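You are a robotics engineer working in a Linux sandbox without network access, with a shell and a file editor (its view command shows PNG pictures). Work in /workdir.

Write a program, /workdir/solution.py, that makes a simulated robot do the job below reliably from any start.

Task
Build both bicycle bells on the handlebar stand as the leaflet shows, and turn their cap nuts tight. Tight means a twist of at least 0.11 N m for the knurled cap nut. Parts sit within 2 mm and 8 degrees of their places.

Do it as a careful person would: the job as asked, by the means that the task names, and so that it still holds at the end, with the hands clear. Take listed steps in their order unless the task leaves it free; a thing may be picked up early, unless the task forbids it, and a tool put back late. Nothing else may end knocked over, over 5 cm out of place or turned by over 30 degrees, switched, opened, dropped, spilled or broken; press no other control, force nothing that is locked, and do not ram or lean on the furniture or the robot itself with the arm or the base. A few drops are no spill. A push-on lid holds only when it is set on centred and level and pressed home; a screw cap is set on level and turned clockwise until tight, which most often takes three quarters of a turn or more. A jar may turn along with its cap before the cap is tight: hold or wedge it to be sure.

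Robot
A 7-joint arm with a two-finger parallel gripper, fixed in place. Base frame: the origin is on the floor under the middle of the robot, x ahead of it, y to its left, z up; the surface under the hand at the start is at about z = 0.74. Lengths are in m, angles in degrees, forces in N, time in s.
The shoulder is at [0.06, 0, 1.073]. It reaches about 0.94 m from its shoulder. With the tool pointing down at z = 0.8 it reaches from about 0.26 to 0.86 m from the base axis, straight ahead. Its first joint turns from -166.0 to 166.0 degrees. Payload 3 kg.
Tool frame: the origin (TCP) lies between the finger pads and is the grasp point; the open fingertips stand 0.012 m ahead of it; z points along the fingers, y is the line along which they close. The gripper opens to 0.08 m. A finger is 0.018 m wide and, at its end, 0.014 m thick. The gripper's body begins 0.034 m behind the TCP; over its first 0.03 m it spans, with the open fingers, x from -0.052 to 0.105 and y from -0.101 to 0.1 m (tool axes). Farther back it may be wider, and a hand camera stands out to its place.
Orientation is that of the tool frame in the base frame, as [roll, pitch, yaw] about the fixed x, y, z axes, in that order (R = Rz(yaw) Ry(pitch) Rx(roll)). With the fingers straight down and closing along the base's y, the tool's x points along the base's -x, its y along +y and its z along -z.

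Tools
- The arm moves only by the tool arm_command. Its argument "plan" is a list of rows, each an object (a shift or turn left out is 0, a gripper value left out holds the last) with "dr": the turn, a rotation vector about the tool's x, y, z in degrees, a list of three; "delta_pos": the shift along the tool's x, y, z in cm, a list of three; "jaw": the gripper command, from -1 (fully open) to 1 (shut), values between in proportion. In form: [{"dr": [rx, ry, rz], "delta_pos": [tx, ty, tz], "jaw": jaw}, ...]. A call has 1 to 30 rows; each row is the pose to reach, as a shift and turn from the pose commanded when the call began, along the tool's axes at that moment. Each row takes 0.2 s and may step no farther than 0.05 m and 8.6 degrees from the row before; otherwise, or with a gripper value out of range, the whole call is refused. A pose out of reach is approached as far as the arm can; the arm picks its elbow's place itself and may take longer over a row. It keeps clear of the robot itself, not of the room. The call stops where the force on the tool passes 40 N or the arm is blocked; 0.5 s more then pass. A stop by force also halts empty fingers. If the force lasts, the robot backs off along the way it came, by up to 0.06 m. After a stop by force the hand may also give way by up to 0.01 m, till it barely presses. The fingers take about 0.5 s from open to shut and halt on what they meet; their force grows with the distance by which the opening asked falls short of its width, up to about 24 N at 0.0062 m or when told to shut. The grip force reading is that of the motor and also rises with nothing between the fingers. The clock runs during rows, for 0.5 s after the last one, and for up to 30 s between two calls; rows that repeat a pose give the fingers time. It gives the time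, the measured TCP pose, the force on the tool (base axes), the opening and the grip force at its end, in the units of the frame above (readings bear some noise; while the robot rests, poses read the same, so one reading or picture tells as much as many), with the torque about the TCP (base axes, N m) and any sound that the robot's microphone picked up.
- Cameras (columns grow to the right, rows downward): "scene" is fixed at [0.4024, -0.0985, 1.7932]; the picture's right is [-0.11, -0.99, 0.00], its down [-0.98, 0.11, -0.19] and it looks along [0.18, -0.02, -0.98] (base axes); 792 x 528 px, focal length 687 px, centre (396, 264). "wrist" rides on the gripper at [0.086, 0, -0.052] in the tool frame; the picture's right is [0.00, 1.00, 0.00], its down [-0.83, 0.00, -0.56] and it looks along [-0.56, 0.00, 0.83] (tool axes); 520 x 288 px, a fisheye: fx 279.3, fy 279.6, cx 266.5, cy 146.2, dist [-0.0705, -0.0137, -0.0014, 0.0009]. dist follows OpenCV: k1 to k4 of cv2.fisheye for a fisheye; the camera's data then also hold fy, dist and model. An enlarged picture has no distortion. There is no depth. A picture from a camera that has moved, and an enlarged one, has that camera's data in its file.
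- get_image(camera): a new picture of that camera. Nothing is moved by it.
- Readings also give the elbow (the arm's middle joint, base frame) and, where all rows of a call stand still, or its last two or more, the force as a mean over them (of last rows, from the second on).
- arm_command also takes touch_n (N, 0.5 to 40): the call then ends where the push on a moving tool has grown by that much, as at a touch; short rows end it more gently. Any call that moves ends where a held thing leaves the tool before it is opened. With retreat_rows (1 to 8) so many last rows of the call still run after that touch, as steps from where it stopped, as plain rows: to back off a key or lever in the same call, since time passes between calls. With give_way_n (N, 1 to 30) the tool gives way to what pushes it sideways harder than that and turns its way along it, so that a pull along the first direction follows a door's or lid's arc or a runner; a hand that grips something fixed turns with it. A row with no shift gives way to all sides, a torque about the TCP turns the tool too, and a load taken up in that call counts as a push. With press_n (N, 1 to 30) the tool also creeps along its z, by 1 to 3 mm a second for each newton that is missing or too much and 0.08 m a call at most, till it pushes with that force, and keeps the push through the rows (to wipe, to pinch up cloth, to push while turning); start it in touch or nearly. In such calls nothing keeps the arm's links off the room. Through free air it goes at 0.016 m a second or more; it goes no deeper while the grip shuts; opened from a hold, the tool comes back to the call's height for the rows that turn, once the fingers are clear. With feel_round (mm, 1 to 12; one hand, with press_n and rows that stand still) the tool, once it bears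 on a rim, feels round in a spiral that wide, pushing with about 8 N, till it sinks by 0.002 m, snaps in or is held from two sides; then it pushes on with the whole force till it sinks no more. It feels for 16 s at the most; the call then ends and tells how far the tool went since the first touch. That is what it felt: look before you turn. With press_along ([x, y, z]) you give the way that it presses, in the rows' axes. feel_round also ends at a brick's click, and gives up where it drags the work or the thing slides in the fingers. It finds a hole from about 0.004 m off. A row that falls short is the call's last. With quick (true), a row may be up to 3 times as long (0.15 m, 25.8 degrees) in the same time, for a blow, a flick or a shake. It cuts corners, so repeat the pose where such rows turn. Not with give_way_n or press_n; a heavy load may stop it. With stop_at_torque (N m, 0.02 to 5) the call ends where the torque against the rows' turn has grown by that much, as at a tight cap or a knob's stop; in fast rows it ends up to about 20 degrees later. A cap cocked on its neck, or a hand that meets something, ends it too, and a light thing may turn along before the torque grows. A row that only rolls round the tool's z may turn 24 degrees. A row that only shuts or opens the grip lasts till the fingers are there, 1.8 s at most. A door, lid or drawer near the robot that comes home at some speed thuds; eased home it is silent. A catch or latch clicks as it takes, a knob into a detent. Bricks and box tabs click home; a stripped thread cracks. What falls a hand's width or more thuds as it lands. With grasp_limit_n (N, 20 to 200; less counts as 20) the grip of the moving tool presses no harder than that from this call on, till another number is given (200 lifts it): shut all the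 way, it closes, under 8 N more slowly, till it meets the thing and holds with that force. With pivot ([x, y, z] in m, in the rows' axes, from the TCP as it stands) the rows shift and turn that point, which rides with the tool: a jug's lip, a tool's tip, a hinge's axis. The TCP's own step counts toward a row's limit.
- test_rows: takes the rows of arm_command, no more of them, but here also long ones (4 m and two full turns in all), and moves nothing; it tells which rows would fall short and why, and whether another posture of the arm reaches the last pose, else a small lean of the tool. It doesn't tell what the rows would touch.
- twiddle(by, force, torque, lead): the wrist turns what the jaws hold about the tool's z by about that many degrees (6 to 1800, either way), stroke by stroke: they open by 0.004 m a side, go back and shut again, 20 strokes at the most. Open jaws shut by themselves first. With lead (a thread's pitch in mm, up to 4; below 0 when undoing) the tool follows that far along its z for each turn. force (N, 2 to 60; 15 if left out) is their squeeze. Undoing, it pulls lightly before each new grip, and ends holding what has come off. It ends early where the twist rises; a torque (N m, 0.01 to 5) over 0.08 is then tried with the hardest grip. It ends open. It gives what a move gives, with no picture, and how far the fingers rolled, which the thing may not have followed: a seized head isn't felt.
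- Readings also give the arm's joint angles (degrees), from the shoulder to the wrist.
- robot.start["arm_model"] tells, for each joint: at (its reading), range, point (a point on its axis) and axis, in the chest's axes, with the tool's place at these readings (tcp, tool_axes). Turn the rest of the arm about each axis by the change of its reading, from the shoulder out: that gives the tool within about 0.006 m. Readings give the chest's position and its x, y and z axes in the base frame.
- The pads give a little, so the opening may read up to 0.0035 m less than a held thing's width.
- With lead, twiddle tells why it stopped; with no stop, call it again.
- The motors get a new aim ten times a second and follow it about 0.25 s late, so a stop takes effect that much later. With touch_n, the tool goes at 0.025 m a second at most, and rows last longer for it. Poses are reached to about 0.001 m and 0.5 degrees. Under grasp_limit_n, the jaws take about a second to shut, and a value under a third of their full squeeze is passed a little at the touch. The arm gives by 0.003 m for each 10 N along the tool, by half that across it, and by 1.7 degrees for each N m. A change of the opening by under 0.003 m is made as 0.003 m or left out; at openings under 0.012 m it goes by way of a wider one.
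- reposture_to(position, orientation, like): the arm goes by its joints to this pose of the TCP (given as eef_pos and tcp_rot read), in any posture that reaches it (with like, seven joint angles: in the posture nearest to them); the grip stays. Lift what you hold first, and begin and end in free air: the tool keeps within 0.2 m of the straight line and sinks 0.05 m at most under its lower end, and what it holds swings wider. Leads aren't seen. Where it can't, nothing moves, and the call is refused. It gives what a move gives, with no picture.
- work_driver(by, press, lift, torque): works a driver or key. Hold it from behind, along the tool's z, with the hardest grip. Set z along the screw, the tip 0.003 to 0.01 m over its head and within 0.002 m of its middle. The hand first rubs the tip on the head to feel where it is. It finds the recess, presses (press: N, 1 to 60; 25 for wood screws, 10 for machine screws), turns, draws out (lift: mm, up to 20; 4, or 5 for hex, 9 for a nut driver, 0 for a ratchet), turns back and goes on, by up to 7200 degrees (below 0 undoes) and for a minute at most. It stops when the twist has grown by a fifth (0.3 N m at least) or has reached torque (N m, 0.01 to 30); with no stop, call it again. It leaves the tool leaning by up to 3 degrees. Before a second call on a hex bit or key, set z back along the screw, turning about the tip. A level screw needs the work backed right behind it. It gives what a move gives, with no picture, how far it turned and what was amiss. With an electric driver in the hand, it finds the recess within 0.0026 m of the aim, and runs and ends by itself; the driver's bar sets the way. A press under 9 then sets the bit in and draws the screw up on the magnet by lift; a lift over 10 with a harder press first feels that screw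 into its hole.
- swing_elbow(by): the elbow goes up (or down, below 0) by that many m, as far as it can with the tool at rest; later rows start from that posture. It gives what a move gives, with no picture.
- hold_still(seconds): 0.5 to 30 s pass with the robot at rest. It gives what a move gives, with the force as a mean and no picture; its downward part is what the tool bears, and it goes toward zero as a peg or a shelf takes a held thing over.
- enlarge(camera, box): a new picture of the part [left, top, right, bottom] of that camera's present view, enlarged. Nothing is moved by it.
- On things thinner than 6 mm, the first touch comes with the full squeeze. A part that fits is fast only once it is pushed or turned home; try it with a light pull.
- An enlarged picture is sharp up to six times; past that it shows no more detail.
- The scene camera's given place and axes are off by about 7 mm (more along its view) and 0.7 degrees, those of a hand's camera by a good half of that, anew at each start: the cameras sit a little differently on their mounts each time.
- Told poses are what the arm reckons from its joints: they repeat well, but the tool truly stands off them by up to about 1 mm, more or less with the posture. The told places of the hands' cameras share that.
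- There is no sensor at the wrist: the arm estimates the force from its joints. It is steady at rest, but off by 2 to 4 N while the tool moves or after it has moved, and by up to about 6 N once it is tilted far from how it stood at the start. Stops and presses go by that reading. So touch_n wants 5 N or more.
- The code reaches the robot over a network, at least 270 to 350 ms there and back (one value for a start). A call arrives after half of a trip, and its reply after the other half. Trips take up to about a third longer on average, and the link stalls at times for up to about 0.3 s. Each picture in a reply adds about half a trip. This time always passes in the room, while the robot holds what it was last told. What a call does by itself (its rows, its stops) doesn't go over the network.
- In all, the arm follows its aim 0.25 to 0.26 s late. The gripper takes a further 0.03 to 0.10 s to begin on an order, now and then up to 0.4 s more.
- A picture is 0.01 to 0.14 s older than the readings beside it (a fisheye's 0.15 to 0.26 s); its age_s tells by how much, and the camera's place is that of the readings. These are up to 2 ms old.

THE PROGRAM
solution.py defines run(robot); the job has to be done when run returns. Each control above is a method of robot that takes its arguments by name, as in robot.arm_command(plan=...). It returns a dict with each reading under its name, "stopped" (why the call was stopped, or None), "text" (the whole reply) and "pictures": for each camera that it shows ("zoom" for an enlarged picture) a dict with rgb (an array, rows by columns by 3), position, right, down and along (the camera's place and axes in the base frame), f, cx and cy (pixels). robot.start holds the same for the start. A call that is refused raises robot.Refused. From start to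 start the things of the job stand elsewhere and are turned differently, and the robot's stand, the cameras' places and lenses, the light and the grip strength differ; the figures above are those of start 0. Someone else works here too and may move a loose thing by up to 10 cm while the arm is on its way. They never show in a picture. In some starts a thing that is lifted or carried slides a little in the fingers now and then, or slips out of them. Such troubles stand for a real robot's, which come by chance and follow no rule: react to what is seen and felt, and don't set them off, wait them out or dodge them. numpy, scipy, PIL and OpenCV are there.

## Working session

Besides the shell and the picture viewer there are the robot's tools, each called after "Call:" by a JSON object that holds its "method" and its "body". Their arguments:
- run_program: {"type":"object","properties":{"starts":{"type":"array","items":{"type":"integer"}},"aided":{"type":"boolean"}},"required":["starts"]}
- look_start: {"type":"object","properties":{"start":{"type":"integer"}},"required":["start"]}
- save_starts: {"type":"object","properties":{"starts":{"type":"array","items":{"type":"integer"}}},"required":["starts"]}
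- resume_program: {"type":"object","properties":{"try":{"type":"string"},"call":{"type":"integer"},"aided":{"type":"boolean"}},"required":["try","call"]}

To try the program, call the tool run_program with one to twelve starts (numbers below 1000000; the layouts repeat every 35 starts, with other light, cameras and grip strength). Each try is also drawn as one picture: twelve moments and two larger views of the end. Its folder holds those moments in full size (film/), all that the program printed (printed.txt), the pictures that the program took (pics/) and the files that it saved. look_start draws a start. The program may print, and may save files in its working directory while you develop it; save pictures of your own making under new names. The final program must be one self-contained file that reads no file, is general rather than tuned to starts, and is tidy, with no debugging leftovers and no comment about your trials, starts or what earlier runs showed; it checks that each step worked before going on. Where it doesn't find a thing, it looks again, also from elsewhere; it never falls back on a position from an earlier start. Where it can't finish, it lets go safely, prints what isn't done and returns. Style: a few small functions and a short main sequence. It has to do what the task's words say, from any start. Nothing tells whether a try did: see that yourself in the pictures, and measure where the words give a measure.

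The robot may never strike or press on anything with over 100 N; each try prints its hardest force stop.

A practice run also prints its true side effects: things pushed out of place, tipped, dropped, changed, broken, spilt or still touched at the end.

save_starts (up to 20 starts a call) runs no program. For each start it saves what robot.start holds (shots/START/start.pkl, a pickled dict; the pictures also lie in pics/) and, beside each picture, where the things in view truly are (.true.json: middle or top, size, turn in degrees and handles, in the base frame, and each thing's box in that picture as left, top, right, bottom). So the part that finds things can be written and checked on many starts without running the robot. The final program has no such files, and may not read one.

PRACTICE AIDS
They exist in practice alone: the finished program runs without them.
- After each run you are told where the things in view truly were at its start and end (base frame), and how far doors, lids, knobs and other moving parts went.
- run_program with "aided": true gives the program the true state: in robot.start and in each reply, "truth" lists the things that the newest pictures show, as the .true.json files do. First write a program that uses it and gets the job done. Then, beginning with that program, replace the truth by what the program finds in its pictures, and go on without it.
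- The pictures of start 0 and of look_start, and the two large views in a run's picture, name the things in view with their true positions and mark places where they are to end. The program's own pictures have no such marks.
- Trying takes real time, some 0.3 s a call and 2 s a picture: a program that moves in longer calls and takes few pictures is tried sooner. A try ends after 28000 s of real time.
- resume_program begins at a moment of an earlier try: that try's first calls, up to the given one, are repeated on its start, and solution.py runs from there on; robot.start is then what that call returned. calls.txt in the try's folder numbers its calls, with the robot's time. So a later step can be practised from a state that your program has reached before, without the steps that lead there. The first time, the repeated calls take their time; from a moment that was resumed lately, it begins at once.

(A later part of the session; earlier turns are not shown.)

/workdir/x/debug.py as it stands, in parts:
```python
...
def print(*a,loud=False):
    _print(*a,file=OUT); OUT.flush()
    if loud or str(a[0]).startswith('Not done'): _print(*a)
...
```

```bash
cd /workdir && sed -n 800,1180p solution.py
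```

```text
def depth_inside(mask):
    """How far each cell is from the mask's border."""
    return cv2.distanceTransform(np.uint8(mask), cv2.DIST_L2, 3) * MM


class Room:
    """Maps of the table, a cell to the millimetre; rows run away from the robot. Heights count from the table's top."""

    def __init__(self, frame):
        self.foot, self.frame, self.shape = frame[:3, 3], frame @ shift(0.25, -0.75), (850, 1500)
        self.loose, self.bulky, self.built = np.zeros((3, *self.shape), np.float32)

    def cells(self, points):
        local = moved(inv(self.frame), points)
        return tuple(np.clip(np.rint(local[..., k] / MM), 0, self.shape[k] - 1).astype(np.int32) for k in (0, 1))

    def point(self, row, column, height=0.0):
        return moved(self.frame, np.stack(np.broadcast_arrays(row * MM, column * MM, height), axis=-1))

    def window(self, point, reach):
        return tuple(slice(max(int(cell) - reach, 0), min(int(cell) + reach, size)) for cell, size in zip(self.cells(point), self.shape))

    def to_pixels(self, shot, row=0, column=0, height=0.0):
        """The perspective map from the cells of a level, counted from this one on, to a picture."""
        to_camera = inv(shot.camera) @ self.frame @ shift(row * MM, column * MM, height)
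        lens = np.array([[shot.focal, 0, shot.centre[0]], [0, shot.focal, shot.centre[1]], [0, 0, 1]])
        return lens @ (to_camera[:3, [1, 0, 3]] * (MM, MM, 1))

    def project(self, shot, labels, height, window):
        """A picture's labels as they fall on the level at that height."""
        rows, columns = window
        size = columns.stop - columns.start, rows.stop - rows.start
        return cv2.warpPerspective(labels, self.to_pixels(shot, rows.start, columns.start, height), size,
                                   flags=cv2.INTER_NEAREST | cv2.WARP_INVERSE_MAP, borderValue=UNSEEN)

    def beyond(self, shot, height=0.0):
        """The pixels whose rays pass that level outside the table top, such as those of the leaflet."""
        return cv2.warpPerspective(np.uint8(self.top), self.to_pixels(shot, height=height), shot.labels.shape, flags=cv2.INTER_NEAREST) == 0

    def carve(self, shots, window, without=((), np.eye(4))):
        """Renews the heights of loose things: a spot is taken if no picture shows the table or a board behind it."""
        def telling(shot):
            labels = cv2.medianBlur(shot.labels, 5 if shot.focal > 500 else 3)
            return np.uint8(np.where(self.beyond(shot) | shot.silhouette(*without, 1.2 * MM), UNSEEN, labels))

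        labels = [telling(shot) for shot in shots]
        taken, maybe = np.zeros((2, *self.loose[window].shape), np.float32)
        for height in np.array([1, 4, 7, 10, 13, 16, 20, 24, 28, 33]) * MM:
            seen = np.array([self.project(shot, label, height, window) for shot, label in zip(shots, labels)])
            if height < BOARD + MM:
                free = (seen == TABLE).any(axis=0)
                shown = np.any([(view != UNSEEN) > grow(np.uint8(view == WOOD), 2) for view in seen], axis=0)
            else:
                free, shown = ((seen == TABLE) | (seen == WOOD)).any(axis=0), (seen != UNSEEN).sum(axis=0) >= 2
            maybe[~free], taken[shown & ~free] = height, height
        views = np.sum([self.project(shot, shot.labels, 0.0, window) != UNSEEN for shot in shots], axis=0)
        self.loose[window] = np.maximum(taken, np.minimum(self.loose[window], maybe) * (views < 2))

    def survey(self, shots):
        """Renews all maps from wide pictures. Cloth counts as a low mound, and all beyond the table top as a slope."""
        whole = tuple(slice(0, size) for size in self.shape)
        seen = np.array([self.project(shot, shot.labels, 0.0, whole) for shot in shots])
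        self.table = (seen == TABLE).any(axis=0)
        cloth = ndimage.binary_fill_holes(large_patches(np.isin(seen, (ORANGE, RED)).any(axis=0) & ~self.table, 7000))
        top = ndimage.binary_fill_holes(large_patches(self.table | (seen == WOOD).any(axis=0) | cloth | (self.built > 0), 100000))
        inside = depth_inside(depth_inside(~top) < 0.02) - 0.02
        self.top = inside > 2 * MM
        rows, columns = np.indices(self.shape)
        far = norm(self.point(rows, columns) - self.foot, axis=2) > 0.62
        self.bulky = np.maximum(np.minimum(3 * depth_inside((inside < 0) & far), 0.6), np.minimum(0.6 * depth_inside(cloth), 0.05))
        self.loose[:] = 0
        self.carve(shots, whole)
        solid = (grow(np.uint8(self.loose > 0), 3) > 0) & self.top
        self.loose *= self.top & ~cloth
        wood = seen == WOOD
        seen = np.array([self.project(shot, shot.labels, BOARD, whole) for shot in shots])
        boards = large_patches((wood & (seen == WOOD)).any(axis=0) & ~self.table & ~cloth, 5000)
        for border in cv2.findContours(np.uint8(boards), cv2.RETR_EXTERNAL, cv2.CHAIN_APPROX_SIMPLE)[0]:
            rectangle_cells = cv2.fillConvexPoly(np.zeros(self.shape, np.uint8), np.int32(16 * cv2.boxPoints(cv2.minAreaRect(border))), 1, shift=4)
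            self.bulky = np.maximum(self.bulky, BOARD * (rectangle_cells & ~self.table))
        seen = seen[:, ::2, ::2]
        self.doubt = 0.3 * ((inside < 0.025) | (depth_inside(~cloth) < 0.006))
        share = solid[::2, ::2] / np.maximum((seen != UNSEEN).sum(axis=0), 1)
        self.paints = {paint: np.float32((seen == paint).sum(axis=0) * share) for paint in (PALE, DARK, BLUE, RED, YELLOW)}
        self.refresh()

    def build(self, solids, where):
        """Renews the heights of the stand and of what is fitted to it."""
        self.built[:] = 0
        for corners in sorted((moved(where, solid.corners) for solid in solids), key=lambda corners: corners[:, 2].max()):
            cv2.fillConvexPoly(self.built, cv2.convexHull(np.stack(self.cells(corners)[::-1], axis=1)), corners[:, 2].max() - self.foot[2])
        self.refresh()

    def refresh(self):
        heights = np.maximum(np.maximum(self.loose, self.bulky), self.built)
        self.heights = {reach: grow(heights, reach) for reach in (1, 5, 10)}

    def gaps(self, points, reach=1):
        """How far points are above whatever is under them, or within so many millimetres of that."""
        return points[..., 2] - self.frame[2, 3] - self.heights[reach][self.cells(points)]

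    def hovering(self, kind, where):
        """How far a part is above the nearest of the levels that it may rest on."""
        corners = moved(where, kind.corners)
        levels = np.r_[0, BOARD, STAND_FOOT * self.built[self.cells(corners)].any(), self.built[self.cells(corners)]]
        return min(corners[:, 2].min() - self.foot[2] - levels, key=abs)

    def settled(self, kind, where):
        gap = self.hovering(kind, where)
        return raised(where, -gap) if abs(gap) < 3.5 * MM else where

    def sightings(self, kind):
        """Places where the paints are as they would be with such a part, the likeliest first."""
        reach = int(0.3 * kind.size / MM) + 2
        disc = np.float32(cv2.getStructuringElement(cv2.MORPH_ELLIPSE, (2 * reach + 1,) * 2)) * 4
        areas = {paint: cv2.filter2D(share, -1, disc) for paint, share in self.paints.items()}
        likeness = 1 - sum(abs(area - kind.paints.get(paint, 0)) for paint, area in areas.items()) / (
            sum(areas.values()) + sum(kind.paints.values()))
        density = cv2.GaussianBlur(sum(self.paints[paint] for paint in kind.paints), (0, 0), reach / 2.5)
        rows, columns = np.nonzero((density == grow(density, reach)) & (likeness > 0.25))
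        order = np.argsort(self.doubt[2 * rows, 2 * columns] - likeness[rows, columns])
        return list(self.point(2 * rows[order], 2 * columns[order], BOARD))

    def forget(self, point, reach):
        """Strikes the paints around a point off the survey."""
        for share in self.paints.values():
            cv2.circle(share, tuple(int(cell) // 2 for cell in self.cells(point)[::-1]), int(reach / MM / 2), 0, -1)


# ---------------------------------------------------------------- choosing poses for the hand

SLACK = 6 * MM
FINGERTIP = 12.4
TIPS = np.array([(-9, 0, FINGERTIP), (9, 0, FINGERTIP)])
BLOCKED = 45
Grasp = collections.namedtuple("Grasp", "cost tool held grip")


def finger_points(opening):
    """Points on the fingers, including the way that they close; for one opening or for several."""
    tips = grid(np.linspace(-9, 9, 7), np.linspace(-1.5, 14, 6), [FINGERTIP])
    shanks = [(x, y + (y > 0) * max(-0.7 * z - 3, 0), z) for x, y, z in grid((-9, 9), (-1, 4, 9, 14), (8, 4, 0, -5, -10, -16, -22))]
    shanks += [(0, 14 + max(-0.7 * z - 3, 0), z) for z in (4, -4, -12, -22)]
    points = np.vstack([tips, shanks]) * MM + Y * np.asarray(opening)[..., None, None] / 2
    return np.concatenate([points, points * (1, -1, 1)], axis=-2)


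BODY = MM * np.vstack([
    grid((-20, 0, 20), np.linspace(-101, 101, 13), [-34]), grid((-33, 33), np.linspace(-101, 101, 13), (-46, -75, -100)),
    grid([-52.4], np.linspace(-45, 45, 7), (-46, -70, -100)), grid((50, 68), np.linspace(-45, 45, 7), [-48]),
    grid((84, 100), np.linspace(-45, 45, 7), [-54]), grid([105], np.linspace(-45, 45, 7), (-62, -85, -105))])
WRIST = [(0, -0.05), (0, 0.02), (0, 0.075), (0.1, 0), (0.1, 0.055), (0.2, 0.02)]
UNDERSIDE = np.array([-Z] + [moved(turn(Z, yaw) @ turn(Y, lean), -Z) for yaw in range(0, 360, 30) for lean in (30, 65)])


def spread_over(tools, points):
    return points @ tools[:, :3, :3].transpose(0, 2, 1) + tools[:, None, :3, 3]


def intrusion(gaps, margin):
    """A cost for points that come closer than the margin to what is under them."""
    depths = np.maximum(margin - gaps, 0) / MM
    return 3 * depths.max(axis=1) + 0.05 * (depths > 1).sum(axis=1)


def centred(held):
    """Whether a held part's axis is the tool's, so that turning the wrist turns it on the spot."""
    return angle(held[:3, 2], -Z) < 3.5 and norm(held[:2, 3]) < 1.1 * MM


class Planner:
    """Rates poses of the hand by reach and by room; each millimetre that something is in the way costs 3."""

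    def __init__(self, joints, room):
        self.joints, self.room = joints, room

    def crowding(self, tools, opening, margin=0.0):
        return (intrusion(self.room.gaps(spread_over(tools, finger_points(opening)), 10 if margin else 1), 0.7 * MM + margin)
                + intrusion(self.room.gaps(spread_over(tools, BODY), 10), 2 * MM + margin))

    def wrist_crowding(self, angles):
        """The cost for wrist and forearm, which count as a few balls."""
        tools, axes, points = self.joints.chain(angles)
        balls = np.stack([*(tools[:, :3, 3] - back * tools[:, :3, 2] for back in (0.14, 0.22)),
                          *(points[:, 5] - back * axes[:, 4] + aside * axes[:, 5] for back, aside in WRIST)], axis=1)
        return intrusion(self.room.gaps((balls[:, :, None] + 0.06 * UNDERSIDE).reshape(len(angles), -1, 3), 10), 3 * MM)

    def strain(self, tools):
        angles, strain = self.joints.solve(tools)
        return strain + 2 * self.wrist_crowding(angles)

    def way_is_free(self, start, end, opening, load):
        """Whether a move by the joints keeps the hand and the points that it carries off everything."""
        angles = start + np.linspace(0, 1, int(abs(end - start).max() / 2) + 3)[:, None] * (end - start)
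        tools = self.joints.chain(angles)[0]
        gaps = self.room.gaps(spread_over(tools, np.vstack([finger_points(opening), BODY, load])), 10)
        return gaps.min() > 8 * MM + min(abs(end - start).max(), 60) * 0.3 * MM and not self.wrist_crowding(angles).any()

    def viewpoints(self, point, size, mount, near, distance=0.137):
        """Two tool poses from which the camera sees a thing at the point from clearly different sides."""
        azimuth = bearing(point - self.joints.shoulder)
        choices = grid((0, 0.04), (0, 15, 30), range(-180, 180, 15))
        tools = np.array([self.joints.facing(azimuth, 0, 0, lean) @ turn(Z, yaw) for _, lean, yaw in choices])
        rays = tools[:, :3, :3] @ mount[:3, 2]
        tools[:, :3, 3] = point - rays * (distance + choices[:, :1]) - tools[:, :3, :3] @ mount[:3, 3]
        sight = point - rays[:, None] * np.arange(0.03, 0.13, 0.003)[:, None]
        hiding = np.mean([self.room.gaps(sight + 0.4 * size * side).min(axis=1) < 2 * MM for side in grid((-1, 0, 1), (-1, 0, 1), [0])], axis=0)
        cost = (self.strain(tools) + self.crowding(tools, FULLY_OPEN, 0.015) + 8 * hiding
                + choices[:, 0] * 15 + choices[:, 1] / 25 + abs(choices[:, 2]) / 300 + 4 * (rays[:, 2] > -0.55))
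        cost += np.array([angle(tool[:3, 0], near[:3, 0]) for tool in tools]) / 300
        apart = np.degrees(np.arccos(np.clip(rays @ rays.T, -1, 1)))
        pairs = cost[:, None] * 1.01 + cost + np.maximum(45 - apart, 0) / 8
        chosen = np.unravel_index(pairs.argmin(), pairs.shape)
        return tools[[index for index in chosen if cost[index] < 30]]

    def grasps(self, kind, lying):
        """For each direction from which the part can be taken, the best grasp."""
        found, offsets = [], grid((0, -2, 2, -4, 4, -5.5, 5.5, -7, 7), [0], (2, 4, 6, 7, 8, 9, 10, 11)) * MM
        level = 0 if kind.turns else bearing(lying[2, :2])
        for grip in kind.grips:
            patch = grid(np.linspace(-1, 1, 3) * grip.half_x, [0], np.linspace(-1, 1, 7) * grip.half_z) * MM
            for yaw, pitch in grid(grip.yaws, range(-180, 180, 4)):
                tool = lying @ shift(*np.array(grip.centre) * MM) @ turn(Z, level + yaw) @ DOWN @ turn(Y, pitch)
                if abs(tool[2, 1]) > 0.45 or not -45 < np.degrees(np.arctan2(tool[2, 0], -tool[2, 2])) < 62:
                    continue
                on_pad = (moved(turn(Y, -pitch), patch) + offsets[:, None]) / MM
                inside = np.clip(np.minimum(9 - abs(on_pad[..., 0]), 8 - abs(on_pad[..., 2] - 4)) / 1.5, 0, 1)
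                cost = 8 * (1 - inside.mean(axis=1)) ** 2 + ((offsets / (12 * MM, 1, 16 * MM)) ** 2).sum(axis=1) + 3 * tool[2, 1] ** 2
                if grip.floor is not None and abs(pitch) <= 36:
                    tips = grip.centre[2] + (moved(DOWN @ turn(Y, pitch), TIPS - offsets[:, None] / MM))[..., 2]
                    cost += 2 * np.maximum(grip.floor - tips.min(axis=1), 0)
                if kind is NUT and pitch == 0:
                    cost += 20 * (offsets[:, 0] != 0)
                cost += np.maximum(self.room.foot[2] + 0.5 * MM - moved(tool, TIPS * MM - offsets[:, None])[..., 2].min(axis=1), 0) * 3 / MM
                best = np.argsort(cost)[:24]
                tools = np.array([tool @ shift(*-offset) for offset in offsets[best]])
                cost = cost[best] + self.crowding(tools, grip.width * MM + SLACK)
                found.append(Grasp(cost.min(), tools[cost.argmin()], inv(tools[cost.argmin()]) @ lying, grip))
        return self.feasible(found)

    def grabs(self, kind, lying):
        """Rough grasps for a part in a tight place: the pads close on whatever of it comes between them."""
        points, found = moved(lying, kind.surface), []
        for yaw, lean, roll in grid(range(0, 360, 15), range(-36, 61, 12), (0, -12, 12)):
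            axes = turn(Z, yaw) @ DOWN @ turn(Y, lean) @ turn(X, roll)
            x, y, z = (points @ axes[:3, :3]).T
            for middle, depth in grid(np.linspace(x.min() + 3 * MM, x.max() - 3 * MM, int(np.ptp(x) / (7 * MM)) + 2), MM * np.array([4, 7, 11])):
                tip = z[abs(x - middle) < 9 * MM].min() + depth
                inside = np.flatnonzero((abs(x - middle) < 9 * MM) & (z < tip))
                ends = inside[[y[inside].argmin(), y[inside].argmax()]]
                centre = y[ends].mean()
                width = 2 * abs(y[(abs(x - middle) < 16 * MM) & (z < tip + 4 * MM)] - centre).max()
                if np.ptp(y[ends]) > 5 * MM and width + SLACK < FULLY_OPEN:
                    slippery = (abs(x[ends] - middle) > 8 * MM).sum() + 2 * (z[ends] > tip - MM).sum()
                    tool = axes @ shift(middle, centre, tip - 10.8 * MM)
                    cost = slippery + 12 * MM / depth + abs(roll) / 10 + (abs(np.ptp(x[ends])) + width - np.ptp(y[ends])) / (8 * MM)
                    found.append(Grasp(cost, tool, inv(tool) @ lying, Grip(None, width / MM, 0, 0, (), None)))
        crowding = self.crowding(np.array([grasp.tool for grasp in found]), np.array([grasp.grip.width * MM + SLACK for grasp in found]))
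        return self.feasible([grasp._replace(cost=grasp.cost + extra) for grasp, extra in zip(found, crowding)])

    def touches(self, kind, lying):
        """Poses in which the shut fingertips rest on top of a part."""
        points, middle, found = moved(lying, kind.surface), moved(lying, kind.middle), []
        for yaw, lean, x, y in grid(range(0, 360, 15), range(-24, 37, 12), range(-9, 10, 3), (-8, 0, 8)):
            tool = shift(*middle) @ turn(Z, yaw) @ DOWN @ turn(Y, lean) @ shift(x * MM, y * MM)
            local = moved(inv(tool), points)
            under = np.flatnonzero((abs(local[:, :2]) < (8 * MM, 13 * MM)).all(axis=1))
            if len(under):
                first = under[local[under, 2].argmin()]
                cost = 10 * norm((points[first] - middle)[:2]) / kind.size + abs(lean) / 24
                found.append(Grasp(cost, tool @ shift(z=local[first, 2] - FINGERTIP * MM), None, None))
        crowding = self.crowding(np.array([touch.tool for touch in found]), 0.0)
        return self.feasible([touch._replace(cost=touch.cost + extra) for touch, extra in zip(found, crowding) if extra < 12])

    def way_out(self, kind, lying, tool):
        """The shift that takes a part, with the fingertips on it, most freely into the open."""
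        ways, footprint = np.array([moved(turn(Z, yaw), 0.04 * X) for yaw in range(0, 360, 15)]), moved(lying, kind.corners[::5])
        footprint[:, 2] = footprint[:, 2].min()
        swept = np.hstack([footprint + share * ways[:, None] for share in np.linspace(0.2, 1, 9)])
        around = (moved(lying, kind.middle) + ways)[:, None] + grid((-1, 0, 1), (-1, 0, 1), [0]) * 0.025
        ends = np.array([shift(*way) @ tool for way in ways])
        return ways[np.argmin(intrusion(self.room.gaps(swept), -2 * MM) / 3 + (self.room.gaps(around, 10) < 0).sum(axis=1)
                              + self.strain(ends) + self.crowding(ends, 0.0))]

    def feasible(self, grasps):
        """Those of the grasps that are within reach and not blocked, with the posture's cost added."""
        grasps = [grasp for grasp in grasps if grasp.cost < BLOCKED]
        strain = self.strain(np.array([grasp.tool for grasp in grasps])) if grasps else []
        return [grasp._replace(cost=grasp.cost + extra) for grasp, extra in zip(grasps, strain) if grasp.cost + extra < BLOCKED]

    def seating(self, kind, held, width, seat):
        """The cost of putting a held part on its seat, and the best turn for it there."""
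        seats = np.array([seat @ turn(Z, yaw) for yaw in np.arange(0, 360, 360 / (kind.turns or 24))])
        tools, pitch = seats @ inv(held), angle(held[:3, 2], -Z)
        cost = self.crowding(tools, width + SLACK) + self.strain(tools) + (pitch / 12) ** 2
        shut = spread_over(tools, finger_points(width + SLACK / 2))
        cost += intrusion(self.room.gaps(shut), 0) + np.minimum(0.15 * (self.room.gaps(shut, 5) < 0).sum(axis=1), 2.5) * (kind is GEAR)
        cost += np.array([angle(tool[:3, 0], self.joints.shoulder - seat[:3, 3]) for tool in tools]) / 400
        if kind is LEVER:
            cost += 1.5 * (held[0, 0] < 0)
        if kind is NUT:
            cost += 30 * (not centred(held))
        return cost.min(), seats[cost.argmin()]

    def release(self, kind, held, width):
        """The cost of letting a held part go as upright as can be, and the tool's pose for it over the origin.

        A part that is let go at a tilt of more than its tipping angle falls back on its head.
        """
        leans = np.arange(-48, 90, 1.5)
        downs = np.c_[-np.sin(np.radians(leans)), 0 * leans, np.cos(np.radians(leans))]
        part = (moved(held, kind.corners) @ downs.T).max(axis=0) + 0.5 * MM
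        hand = [(points @ downs.T).max(axis=0) + margin * MM for points, margin in ((finger_points(width), 1), (BODY, 2.5), (-0.14 * Z[None], 65))]
        heights = np.max([part, *hand], axis=0)
        tilts = np.degrees(np.arccos(np.clip(-downs @ held[:3, 2], -1, 1)))
        tipping, fall = (54, 20 * MM) if kind in DOMES else (94, 5 * MM)
        cost = np.interp(tilts, (0, 25, 50, tipping, tipping + 14, 180), (0, 2.5, 8, 10, 18, 21)) + ((heights - part) / fall) ** 2 + abs(leans) / 100
        tool = DOWN @ turn(Y, leans[cost.argmin()])
        return cost.min(), shift(*-moved(tool @ held, kind.middle)[:2], heights[cost.argmin()]) @ tool

    def choose_grasp(self, kind, lying, seat, failed):
        """The cheapest grasp: its cost, itself and whether it leads straight to the seat. Those like failed ones cost more."""
        def ranked(grasps):
            costs = [grasp.cost + sum(6 for tool in failed if norm((tool - grasp.tool)[:3, 2]) < 0.3 and abs(tool[:3, 1] @ grasp.tool[:3, 1]) > 0.9)
                     for grasp in grasps]
            return sorted(zip(costs, grasps), key=lambda item: item[0] + min(angle(item[1].held[:3, 2], -Z) / 12, 3) ** 2)

        def to_table(grasps, extra):
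            return [(cost + extra + self.release(kind, grasp.held, grasp.grip.width * MM)[0], grasp, False) for cost, grasp in grasps]

        grasps = ranked(self.grasps(kind, lying))
        options = to_table(grasps, 7) + [(cost + self.seating(kind, grasp.held, grasp.grip.width * MM, seat)[0], grasp, True)
                                         for cost, grasp in [item for item in grasps if item[1].grip.floor is not None][:40]]
        if min((option[0] for option in options), default=np.inf) > 14:
            options += to_table(ranked(self.grabs(kind, lying)), 10)
        return min(options, key=lambda option: option[0], default=(0, None, False))

    def free_spot(self, kind, held, width, near):
        """A tool pose for letting a held part go on a clear patch of the table."""
        clear = depth_inside(self.room.table & (self.room.heights[1] < 5 * MM))[::20, ::20]
        rows, columns = np.nonzero(clear > 0.025)
        spots = self.room.point(20 * rows, 20 * columns)
        cost = (np.maximum(0.075 - clear[rows, columns], 0) * 80 + norm(spots - near, axis=1) * 2
                + abs(norm((spots - self.joints.shoulder)[:, :2], axis=1) - 0.58) * 12)
        best, release = np.argsort(cost)[:25], self.release(kind, held, width)[1]
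        tools = np.array([shift(*spot) @ turn(Z, yaw) @ release for spot in spots[best] for yaw in range(0, 360, 30)])
        return tools[(np.repeat(cost[best], 12) + self.crowding(tools, width + 2 * SLACK) + 2 * self.strain(tools)).argmin()]


# ---------------------------------------------------------------- getting about and finding things

NOTHING = np.zeros((0, 3))
TOUCH = 6


class Scout:
    """Moves the hand about over the table and finds the stand and the parts."""

    def __init__(self, robot):
        self.arm = Arm(robot)
        self.eye, self.joints, self.load = Eye(self.arm), self.arm.joints, NOTHING
        self.bells = [Kind("bell", solids, {}, []) for solids in BELL_BASES]
        self.stand = self.room = self.planner = self.overviews = None

    def fixed(self):
        """The stand with all that is fitted to it, and its pose."""
        return STAND + self.bells[0].solids + self.bells[1].solids, self.stand

    def go(self, target):
        """Goes to a pose in free air by the lowest way that is clear."""
        for floor in self.room.frame[2, 3] + np.array([0, 0.06, 0.09, 0.12, 0.15, 0.18, 0.22, 0.26, 0.32]):
            ends = [self.lifted(tool, floor) for tool in (self.arm.tool, target)]
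            angles, strain = self.joints.solve(ends)
            start = self.arm.angles if ends[0] is self.arm.tool or strain[0] == np.inf else angles[0]
            if strain[1] < np.inf and self.planner.way_is_free(start, angles[1], max(self.arm.opening, 0.02), self.load):
                return ((ends[0] is self.arm.tool or self.arm.move(ends[0], 0.1)) and self.arm.travel(ends[1])
                        and (ends[1] is target or self.arm.move(target, 0.025, touch_n=2 * TOUCH)))
        return False
```

```bash
cd /workdir && sed -n 1180,1566p solution.py
```

```text
    def lifted(self, tool, floor):
        """The pose brought up to the floor; high and far out it is also drawn in, to stay in reach."""
        if tool[2, 3] >= floor:
            return tool
        outward = (tool[:3, 3] - self.joints.shoulder) * (1, 1, 0)
        pull = np.clip(floor - self.room.frame[2, 3] - 0.15, 0, max(norm(outward) - 0.6, 0))
        return shift(*-pull * outward / norm(outward)) @ raised(tool, floor - tool[2, 3])

    def overview(self, azimuth, radius=0.62, lean=-24):
        target = self.joints.facing(azimuth, radius, 1.09, lean)
        (self.go if self.planner else self.arm.travel)(target)
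        return self.eye.take()

    def spot_stand(self, offsets):
        """The stand's rough pose; the search begins where the scene camera points."""
        scene, level = camera_pose(self.arm.robot.start["pictures"]["scene"]), 0.74
        azimuth = bearing(scene[:3, 3] + scene[:3, 2] * (level - scene[2, 3]) / scene[2, 2] - self.joints.shoulder)
        model, results = Kind("stand", self.fixed()[0], {BLUE: 0}, [], turns=1), []
        for offset in offsets:
            shot = self.overview(azimuth + offset)
            guess = self.joints.facing(azimuth + offset, 0.63, level + model.middle[2])[:3, 3]
            for _, where in paint_search(model, [shot], guess, [turn(Z, yaw) for yaw in range(0, 180, 5)], 0.2)[:2]:
                middle = moved(where, model.middle)
                sight = middle - shot.camera[:3, 3]
                where = shift(*sight * (guess - middle)[2] / sight[2]) @ where
                results += [stand_finding(model, shot, where @ turn(Z, half_turn)) for half_turn in (0, 180)]
            if best_fit(results)[1] > 0.5:
                break
        return best_fit(results)[0]

    def calibrate(self, stand):
        """Fits the camera's mount and the stand's pose to pictures of both bells and of the fingers; tells whether that worked."""
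        azimuth, shots, finger_shots = bearing(stand[:3, 3] - self.joints.shoulder), [], []
        for bell, yaws in zip(BELLS, ((-75, 0, 75), (100, 25, -50))):
            for yaw, opening in zip(yaws, (0.024, 0.044, 0.064)):
                middle = moved(stand @ bell, 0.02 * Z)
                self.arm.travel(shift(*middle + 0.075 * Z) @ turn(Z, azimuth + yaw) @ DOWN)
                self.arm.set_jaws(opening)
                shots.append(self.eye.take(middle, 0.1))
                if bell is BELLS[0]:
                    finger_shots.append(self.eye.take(self.arm.tool[:3, 3], opening + 0.035))
        self.arm.move(raised(self.arm.tool, 0.06))
        self.eye.average_told_mount()
        for shot in shots + finger_shots:
            shot.locate(self.eye)
        mount = mount_by_fingers(finger_shots, self.eye.told_mount)
        results = [mount_by_stand(self.bells, shots, finger_shots, mount, where) for where in (stand, stand @ turn(Z, 180))]
        poses, share = best_fit(results)
        worked = share > (0.43 if self.stand is None else 0.32)
        if worked:
            self.eye.mount, self.stand = poses
        return worked

    def set_up(self):
        """Finds the stand and maps the table around it."""
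        if not any(self.calibrate(self.spot_stand(offsets)) for offsets in ((0, -16, 16, -32, 32), (8, -8, 24, -24))):
            return False
        self.planner, azimuth = None, bearing(self.stand[:3, 3] - self.joints.shoulder)
        self.room = Room(shift(*self.joints.shoulder[:2], self.stand[2, 3]) @ turn(Z, azimuth))
        self.room.build(*self.fixed())
        self.survey()
        self.planner = Planner(self.joints, self.room)
        return True

    def survey(self, offset=0, radius=0.6):
        self.arm.set_jaws(FULLY_OPEN)
        middle = bearing(self.room.frame[:3, 0])
        sweep = np.arange(-36, 37, 12) * (1 if bearing(self.arm.tool[:3, 3] - self.joints.shoulder) < middle else -1)
        self.overviews = [self.overview(middle + offset + azimuth, radius, lean).without(*self.fixed())
                          for azimuth, lean in zip(sweep, itertools.cycle((-8, -32)))]
        self.room.survey(self.overviews)

    def sightings(self, kind):
        """Places where the survey may show such a part, the likeliest first."""
        def likeness(spot):
            agreements = [paint_agreement(kind, shot, paint_search(kind, [shot], spot, orientations(kind)[::3], 0.02)[0][1])
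                          for shot in self.overviews if shot.shows(spot)]
            return sum(agreements) / (len(agreements) + 0.2) - self.room.doubt[self.room.cells(spot)]
        return sorted(self.room.sightings(kind)[:10], key=likeness, reverse=True)

    def examine(self, kind, guess):
        """Looks closely for a part near the guess. Returns its pose, or None."""
        for _ in range(3):
            shots = [self.eye.take(guess, kind.size + 0.07)
                     for view in self.planner.viewpoints(guess, kind.size, self.eye.mount, self.arm.tool) if self.go(view)]
            if len(shots) < 2:
                return None
            near = [self.fixed()] if self.room.built[self.room.window(guess, 50)].any() else []
            level = self.room.built[self.room.cells(guess)]
            views = [shot.beside(*self.fixed()).struck_out(self.room.beyond(shot, level)) for shot in shots]
            found = find_pose(kind, views, guess, self.room, near)
            middle = moved(found.where, kind.middle)
            if found.agreement < 0.25 or found.share < 0.1 or abs(middle - guess).max() > 0.07:
                return None
            if norm(middle - guess) < (0.025 if found.rating > RECOGNISED else 0.008):
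                break
            guess = middle
        among_lookalikes = kind not in DOMES and self.room.built[self.room.cells(middle)] > 2 * STAND_FOOT
        if found.rating < RECOGNISED + 0.5 * among_lookalikes:
            return None
        self.room.carve([shot.without(*self.fixed()) for shot in shots], self.room.window(guess, 75), (kind.solids, found.where))
        self.room.refresh()
        return found.where

    def guesses(self, kind, hints):
        """Where to look for a part: the hints, the sightings of one survey after another, and last on the stand."""
        yield from hints
        yield from self.sightings(kind)[:3]
        for count, view in ((4, (0, 0.6)), (6, (6, 0.64)), (8, (-6, 0.5))):
            self.survey(*view)
            yield from self.sightings(kind)[:count]
        yield from moved(self.stand, [*grid((-0.08, -0.027, 0.027, 0.08), (-0.03, 0.03), [0.02]), *(moved(bell, 0.01 * Z) for bell in BELLS)])

    def find(self, kind, hints):
        """A loose part's pose, or None; no place is examined more than twice."""
        tried = []
        for guess in self.guesses(kind, hints):
            if sum(norm(guess - spot) < 0.015 for spot in tried) < 2:
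                where = self.examine(kind, guess)
                if where is not None:
                    return where
                tried.append(guess)
        return None


# ---------------------------------------------------------------- building

# Each part's place over its bell's plate, and the height of the top of the pin that it goes on.
POST = 35.6 * MM
SEATS = {LEVER: (LEVER_SEAT, 9.2 * MM), GEAR: (GEAR_SEAT, 8.7 * MM), STRIKER: (shift(z=5.2 * MM), POST),
         SPACER: (shift(z=13.3 * MM), POST), **{dome: (shift(z=7 * MM), POST) for dome in DOMES}, NUT: (shift(z=32.4 * MM), POST)}
THREAD, PITCH = 4 * MM, 0.8
TIGHT, TIGHTER = 0.13, 0.2


class Hand(Scout):
    """Takes parts and lets them go. While it holds one, held is the part's pose in the tool's axes."""

    kind = held = None
    width = FULLY_OPEN

    def holds(self):
        return self.arm.jaw == 1 and 2 * MM < self.arm.opening < self.width + 2.5 * MM

    def spot(self):
        return moved(self.arm.tool @ self.held, self.kind.middle)

    def let_go(self, slack=SLACK):
        """Opens the fingers and draws them up."""
        self.arm.set_jaws(self.width + slack)
        self.load = NOTHING
        self.arm.move(raised(self.arm.tool, 0.03), 0.05)

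    def look_in_hand(self, blockers=()):
        """Measures how the part sits between the pads, and tells whether it is seen there."""
        held, share = held_pose(self.kind, self.eye.take(self.spot(), self.kind.size + 0.025), self.held, blockers)
        if share > 0.28:
            self.held = held
        self.load = moved(self.held, self.kind.corners[::3])
        return self.held is held

    def pick(self, kind, lying, grasp):
        """Takes a part and lifts it."""
        self.kind, self.width, self.held = kind, grasp.grip.width * MM, grasp.held
        way_up = Z - grasp.tool[:3, 1] * grasp.tool[2, 1]
        self.arm.set_jaws(self.width + SLACK)
        if not self.go(shift(*0.035 * way_up) @ lying @ inv(grasp.held)):
            return False
        shot = self.eye.take(moved(lying, kind.middle), kind.size + 0.02)
        lying, share = refine(kind, [shot], lying, (2, 1.5, 1, 0.7, 0.5), (2, 0.5, 1), [self.fixed()])
        if share + 0.3 * paint_agreement(kind, shot, lying) < 0.39:
            return False
        tool = lying @ inv(grasp.held)
        self.arm.move(tool, 0.018, touch_n=TOUCH)
        if norm((self.arm.tool - tool)[:3, 3]) < 3 * MM:
            self.arm.set_jaws(0)
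            held = inv(self.arm.tool) @ lying
            self.held = shift(y=(grasp.held - held)[1, 3]) @ held
        if not (self.holds() and self.arm.move(raised(self.arm.tool, 0.04), 0.025, touch_n=2 * TOUCH) and self.holds()):
            self.let_go()
            return False
        self.room.forget(moved(lying, kind.middle), kind.size / 2 + 5 * MM)
        return True

    def drag(self, kind, lying):
        """Presses lightly on a part that can't be taken where it lies, and pulls it into the open."""
        tool = min(self.planner.touches(kind, lying), key=lambda touch: touch.cost, default=Grasp(0, None, None, None)).tool
        if tool is not None and self.go(raised(tool, 0.03)):
            self.arm.set_jaws(0)
            self.arm.move(raised(tool, -2 * MM), 0.018, touch_n=TOUCH)
            if norm((self.arm.tool - tool)[:3, 3]) < 4 * MM:
                way = self.planner.way_out(kind, lying, tool)
                self.arm.move(shift(*way) @ self.arm.tool, 0.02, press_n=TOUCH, press_along=list(-self.arm.tool[2, :3]))
            self.arm.move(raised(self.arm.tool, 0.03), 0.05)
            self.arm.set_jaws(FULLY_OPEN / 2)

    def set_down(self):
        """Lets a held part go, as upright as can be, on a free patch of the table. Returns where to look for it."""
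        if self.holds():
            self.width = self.arm.opening + MM
            tool = self.planner.free_spot(self.kind, self.held, self.width, self.arm.tool[:3, 3])
            if not self.go(raised(tool, 0.03)):
                tool = raised(self.arm.tool, tool[2, 3] - self.arm.tool[2, 3])
            if self.holds():
                self.arm.move(tool, 0.018, touch_n=TOUCH)
        spot, dropped = self.spot(), not self.holds()
        self.let_go(2 * SLACK)
        if dropped:
            self.survey()
            return sorted(self.sightings(self.kind)[:2], key=lambda sighting: norm(sighting - spot))
        return [spot]


class Builder(Hand):
    """Fits the parts to the bells; side 0 is the left bell."""

    stand_lost = nut_tight = False

    def seat(self, kind, side):
        """Where a part is set on its pin."""
        return self.stand @ BELLS[side] @ SEATS[kind][0]

    def home(self, kind, side):
        """Where a part sits in the end."""
        return raised(self.seat(kind, side), -THREAD * (kind is NUT))

    def look_at_bell(self, side, blockers=()):
        """Brings the stand's pose up to date by a picture of one bell, and returns the picture."""
        bell, middle = self.bells[side], moved(self.stand @ BELLS[side], 0.012 * Z)
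        shot = self.eye.take(middle, 0.09)
        where, share = refine(bell, [shot], self.stand, (2, 1.5, 1, 0.7, 0.5), (2, 0.7, 0.3), blockers)
        if share < 0.4:
            wide = refine(bell, [shot], self.stand, (9, 7, 5, 4, 3, 2, 1.5, 1, 0.7, 0.5), (6, 1, 2), blockers, Z)
            where, share = best_fit([(where, share), wide])
        self.stand_lost = share < 0.25
        if not self.stand_lost:
            self.stand = shift(*middle) @ swing(where[:3, 2], Z) @ shift(*-middle) @ where
        return shot

    def aim(self, side, height):
        """Brings the held part so high over its seat. Returns the tool's pose for the seat, or None."""
        for _ in range(3):
            cost, goal = self.planner.seating(self.kind, self.held, self.width, self.seat(self.kind, side))
            if not (cost < 14 and self.go(raised(goal, height) @ inv(self.held)) and self.holds() and self.look_in_hand([self.fixed()])):
                return None
            goal = inv(self.stand) @ goal
            self.look_at_bell(side, [(self.kind.solids, self.arm.tool @ self.held)])
            tool = self.stand @ goal @ inv(self.held)
            if self.stand_lost or (self.kind is NUT and not centred(self.held)):
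                return None
            if norm(rotvec(inv(tool) @ self.arm.tool)) < 0.06 and norm((tool - self.arm.tool)[:2, 3]) < 2.5 * MM:
                return tool
        return None

    def insert(self, side):
        """Sets the held part on its pin and tells whether it went down to its seat."""
        seat, pin_top = SEATS[self.kind]
        depth = pin_top - seat[2, 3]

        def down(slack=0.0):
            off = (inv(self.seat(self.kind, side)) @ self.arm.tool @ self.held)[:3, 3]
            return norm(off[:2]) < 3 * MM and off[2] < min(0.4 * depth, 2.5 * MM) + slack

        for _ in range(3):
            tool = self.aim(side, depth + 8 * MM)
            if tool is None or not self.arm.move(raised(tool, depth + 3 * MM), 0.03):
                return False
            self.arm.move(raised(tool, -MM), 0.01, touch_n=TOUCH)
            if self.holds() and not down():
                self.arm.rows([np.zeros(6)] * 3, press_n=9, feel_round=3, press_along=list(-self.arm.tool[2, :3]))
            if not self.holds():
                return False
            self.look_in_hand([self.fixed()])
            if down(0.7 * MM):
                return True
            self.arm.move(raised(self.arm.tool, tool[2, 3] + depth + 8 * MM - self.arm.tool[2, 3]), 0.02)
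        return False

    def twiddle(self, side, by, torque):
        """Turns the nut with the hand upright over the post; tells whether the twist rose to that torque."""
        if self.arm.opening > self.width + 3 * MM:
            grip = moved(self.stand @ BELLS[side], 43 * MM * Z)
            self.arm.move(shift(*grip) @ turn(Z, bearing(-self.arm.tool[:3, 0])) @ DOWN, 0.02)
        self.arm.note(self.arm.robot.twiddle(by=by, force=15, torque=torque, lead=PITCH * np.sign(by)))
        self.arm.jaw = 1.0 if self.arm.opening < self.width + 2.5 * MM else 1 - 2 * self.arm.opening / FULLY_OPEN
        return "rose" in (self.arm.reply["stopped"] or "")

    def tighten(self, side):
        """Runs the nut down its thread and turns it tight, then a little more."""
        self.nut_tight = any(self.twiddle(side, by, TIGHT) for by in (400, 1300, 1300, 600, 600, 600))
        if self.nut_tight:
            self.twiddle(side, 200, TIGHTER)

    def rework(self, side, lying, grasp):
        """Goes back to a nut on its post: one that is down is turned tight, any other is taken off again."""
        self.kind, self.width, self.held, self.nut_tight = NUT, grasp.grip.width * MM, grasp.held, False
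        self.arm.set_jaws(self.width + SLACK)
        if not self.go(raised(grasp.tool, 0.03)):
            return
        if in_place(NUT, inv(self.home(NUT, side)) @ lying):
            self.tighten(side)
        else:
            any(self.twiddle(side, -1500, 0.3) or self.holds() for _ in range(5))
        if not (self.holds() and self.arm.move(raised(self.arm.tool, 0.03), 0.02, touch_n=TOUCH)):
            self.let_go()

    def accept(self, kind, side, where):
        """Whether a part at this pose is fitted well; if so, it becomes a part of the bell."""
        off = inv(self.home(kind, side)) @ where
        if not in_place(kind, off) or (kind is NUT and not self.nut_tight):
            return False
        self.add(kind, side, self.home(kind, side) @ turn(Z, bearing(off[:3, 0])))
        return True

    def seated(self, kind, side):
        """Whether the part just let go is seen on its seat."""
        shot = self.look_at_bell(side, [(kind.solids, self.home(kind, side))])
        where, share = best_fit(refine(kind, [shot], trial, (3, 2, 1.5, 1, 0.7, 0.5), (0.3, 3, 5), [self.fixed()], Z)
                                for trial in tooth_turns(kind, self.home(kind, side)))
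        return share > 0.33 and self.accept(kind, side, where)

    def add(self, kind, side, where):
        self.bells[side] = Kind("bell", self.bells[side].solids + placed(kind.solids, inv(self.stand) @ where), {}, [])
        self.room.build(*self.fixed())

    def fit_held(self, side):
        """Puts the held part on the bell and checks it."""
        if not self.insert(side):
            return False
        if self.kind is NUT:
            self.tighten(side)
        self.let_go()
        return self.seated(self.kind, side)

    def mount(self, kind, side):
        """Gets one part onto a bell: turns it over where needed, and finds it anew after whatever goes wrong."""
        hints, failed, drags, self.nut_tight = [], [], 0, False
        for _ in range(18):
            lying = self.find(kind, hints)
            if lying is None or self.accept(kind, side, lying):
                return lying is not None
            _, grasp, direct = self.planner.choose_grasp(kind, self.room.settled(kind, lying), self.seat(kind, side), failed)
            hints = [moved(lying, kind.middle)]
            if grasp is None or len(failed) > (0 if grasp.cost > 8 else 2):
                if drags == 4:
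                    return False
                self.drag(kind, lying)
                failed, drags = [], drags + 1
            elif kind is NUT and norm((lying - self.seat(kind, side))[:3, 3]) < 7 * MM:
                self.rework(side, lying, grasp)
                hints = self.set_down() if self.holds() else hints
            elif not self.pick(kind, lying, grasp):
                failed.append(grasp.tool)
            elif self.look_in_hand() and direct and self.fit_held(side):
                return True
            else:
                hints, failed = self.set_down() if self.arm.jaw == 1 else [moved(self.seat(kind, side), kind.middle)], []
            if self.stand_lost:
                self.arm.move(raised(self.arm.tool, 0.1))
                self.stand_lost = False
                self.set_up()
        return False


def in_place(kind, off):
    """Whether a part with this pose in its seat's axes sits well."""
    period = 360 / kind.turns if kind.turns else 1
    yaw = abs((bearing(off[:3, 0]) + period / 2) % period - period / 2)
    return norm(off[:3, 3]) < 1.7 * MM and tilt(off) < 6 and yaw < 6


def run(robot):
    builder = Builder(robot)
    pairs = [[LEVER] * 2, [GEAR] * 2, [STRIKER] * 2, [SPACER] * 2, DOMES, [NUT] * 2]
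    todo = [(kind, side) for pair in pairs for side, kind in enumerate(pair)]
    try:
        if builder.set_up():
            while todo and builder.mount(*todo[0]):
                todo.pop(0)
    except robot.Refused as refusal:
        print("The robot refused a call:", refusal)
        if builder.holds():
            builder.set_down()
    builder.arm.move(raised(builder.arm.tool, 0.08))
    if todo:
        print("Not done:", ", ".join(f"{kind.name} of the {('left', 'right')[side]} bell" for kind, side in todo))
```

```bash
cd /workdir && cat > count031.py <<'EOF'
import glob,re
for d in sorted(glob.glob('runs/031_start*')):
    L=[l.split() for l in open(d+'/calls.txt') if l.strip()]
    code=''.join({'reposture_to':'R','enlarge':'E','arm_command':'A','twiddle':'T'}.get(l[3],'?') for l in L)
    sv=[(m.start()+1,float(L[m.start()][1])) for m in re.finditer(r'(?:RE){5,}',code)]
    print(d[9:],'end',L[-1][1],'twiddles',code.count('T'),'surveys',sv)
EOF
python count031.py; ls runs/031_start59/pics | head -20; ls runs/031_start59/pics | wc -l
```

```text
start59 end 1771.3 twiddles 8 surveys [(26, 53.4), (110, 252.1), (300, 702.2), (346, 800.9)]
start72 end 1285.5 twiddles 8 surveys [(26, 53.8), (120, 270.8)]
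start76 end 1373.3 twiddles 8 surveys [(26, 54.2)]
start77 end 1320.4 twiddles 10 surveys [(26, 52.2), (259, 546.3)]
start79 end 1464.8 twiddles 10 surveys [(26, 53.1), (400, 1103.0)]
start80 end 1438.2 twiddles 10 surveys [(26, 51.0), (310, 678.0)]
start81 end 1301.1 twiddles 8 surveys [(26, 52.0), (332, 710.6), (406, 1033.1)]
start84 end 1198.6 twiddles 8 surveys [(26, 54.5), (283, 620.1)]
start85 end 1281.4 twiddles 8 surveys [(26, 51.9), (213, 456.6), (318, 686.0)]
start86 end 1153.2 twiddles 8 surveys [(26, 54.7)]
start90 end 1315.0 twiddles 9 surveys [(26, 52.1), (79, 165.6)]
start92 end 1248.2 twiddles 8 surveys [(26, 52.1), (55, 112.2)]
000_scene.json
000_scene.png
000_wrist.json
000_wrist.png
002_zoom.json
002_zoom.png
006_zoom.json
006_zoom.png
007_zoom.json
007_zoom.png
011_zoom.json
011_zoom.png
012_zoom.json
012_zoom.png
016_zoom.json
016_zoom.png
017_zoom.json
017_zoom.png
021_zoom.json
021_zoom.png
382
```

```bash
cd /workdir && cat > sheet031.py <<'EOF'
import glob,re,cv2,numpy as np
rows=[]
for d in sorted(glob.glob('runs/031_start*')):
    L=[l.split() for l in open(d+'/calls.txt') if l.strip()]
    code=''.join({'reposture_to':'R','enlarge':'E','arm_command':'A','twiddle':'T'}.get(l[3],'?') for l in L)
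    pics=sorted(glob.glob(d+'/pics/*_zoom.png'),key=lambda p:int(p.split('/')[-1].split('_')[0]))
    for m in list(re.finditer(r'(?:RE){5,}',code))[1:]:
        k=code[:m.start()].count('E')
        print(d[9:],m.start()+1,code[m.start()-22:m.start()],'|',code[m.end():m.end()+14],len(pics),code.count('E'))
        ims=[cv2.resize(cv2.imread(p),(200,200)) for p in pics[k-3:k]+pics[k+7:k+9]]
        row=np.hstack(ims); cv2.putText(row,'%s call %d'%(d[9:],m.start()+1),(4,16),0,0.55,(0,255,255),2)
        rows.append(row)
cv2.imwrite('sheet031_a.png',np.vstack(rows[:7])); cv2.imwrite('sheet031_b.png',np.vstack(rows[7:]))
EOF
python sheet031.py
```

```text
start59 110 AEAAEARAEREAREAAAEAAAA | ARAEAREAAAEARA 189 189
start59 300 RAAAAARAEREAREAAAEAAAA | AREAAAEARAAAAR 189 189
start59 346 EARAAAAREREAREAAAEAAAA | AREAAAEARAAAAA 189 189
start72 120 AEAAEARAEARAEREREREREA | AREAAAEARAAAAR 140 140
start77 259 ARAEREREREAREAAAEARAAA | RAEARAEAARAEAA 140 140
start79 400 ATAAEARAEREAREAAAERAAA | RAEREAREAAAEAR 136 136
start80 310 EARAEEAAEAAEARAEARAEAA | RAEARAEAARAEAA 144 144
start81 332 AAAEARAEEAAEAAEARAEREA | ARAEAREAAAEARA 147 147
start81 406 TATAAERAEREREREARAEREA | AREAAAERAAAARE 147 147
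start84 283 AEARAEEAAAEAAEARAEAREA | RAEARAEAARAEAA 126 126
start85 213 EARAEARAEARAEARAEARAEA | AREAAAEARAEEAA 141 141
start85 318 EAAEARAEAREAREAAAEAAAA | AREAAAEARAEEAA 141 141
start90 79 AEEAAEAAEARAEREREARAEA | AARAEAAAEARAAA 136 136
start92 55 EREREREREREAREAAAEAAAA | ARAEAREAAAEARA 134 134
```

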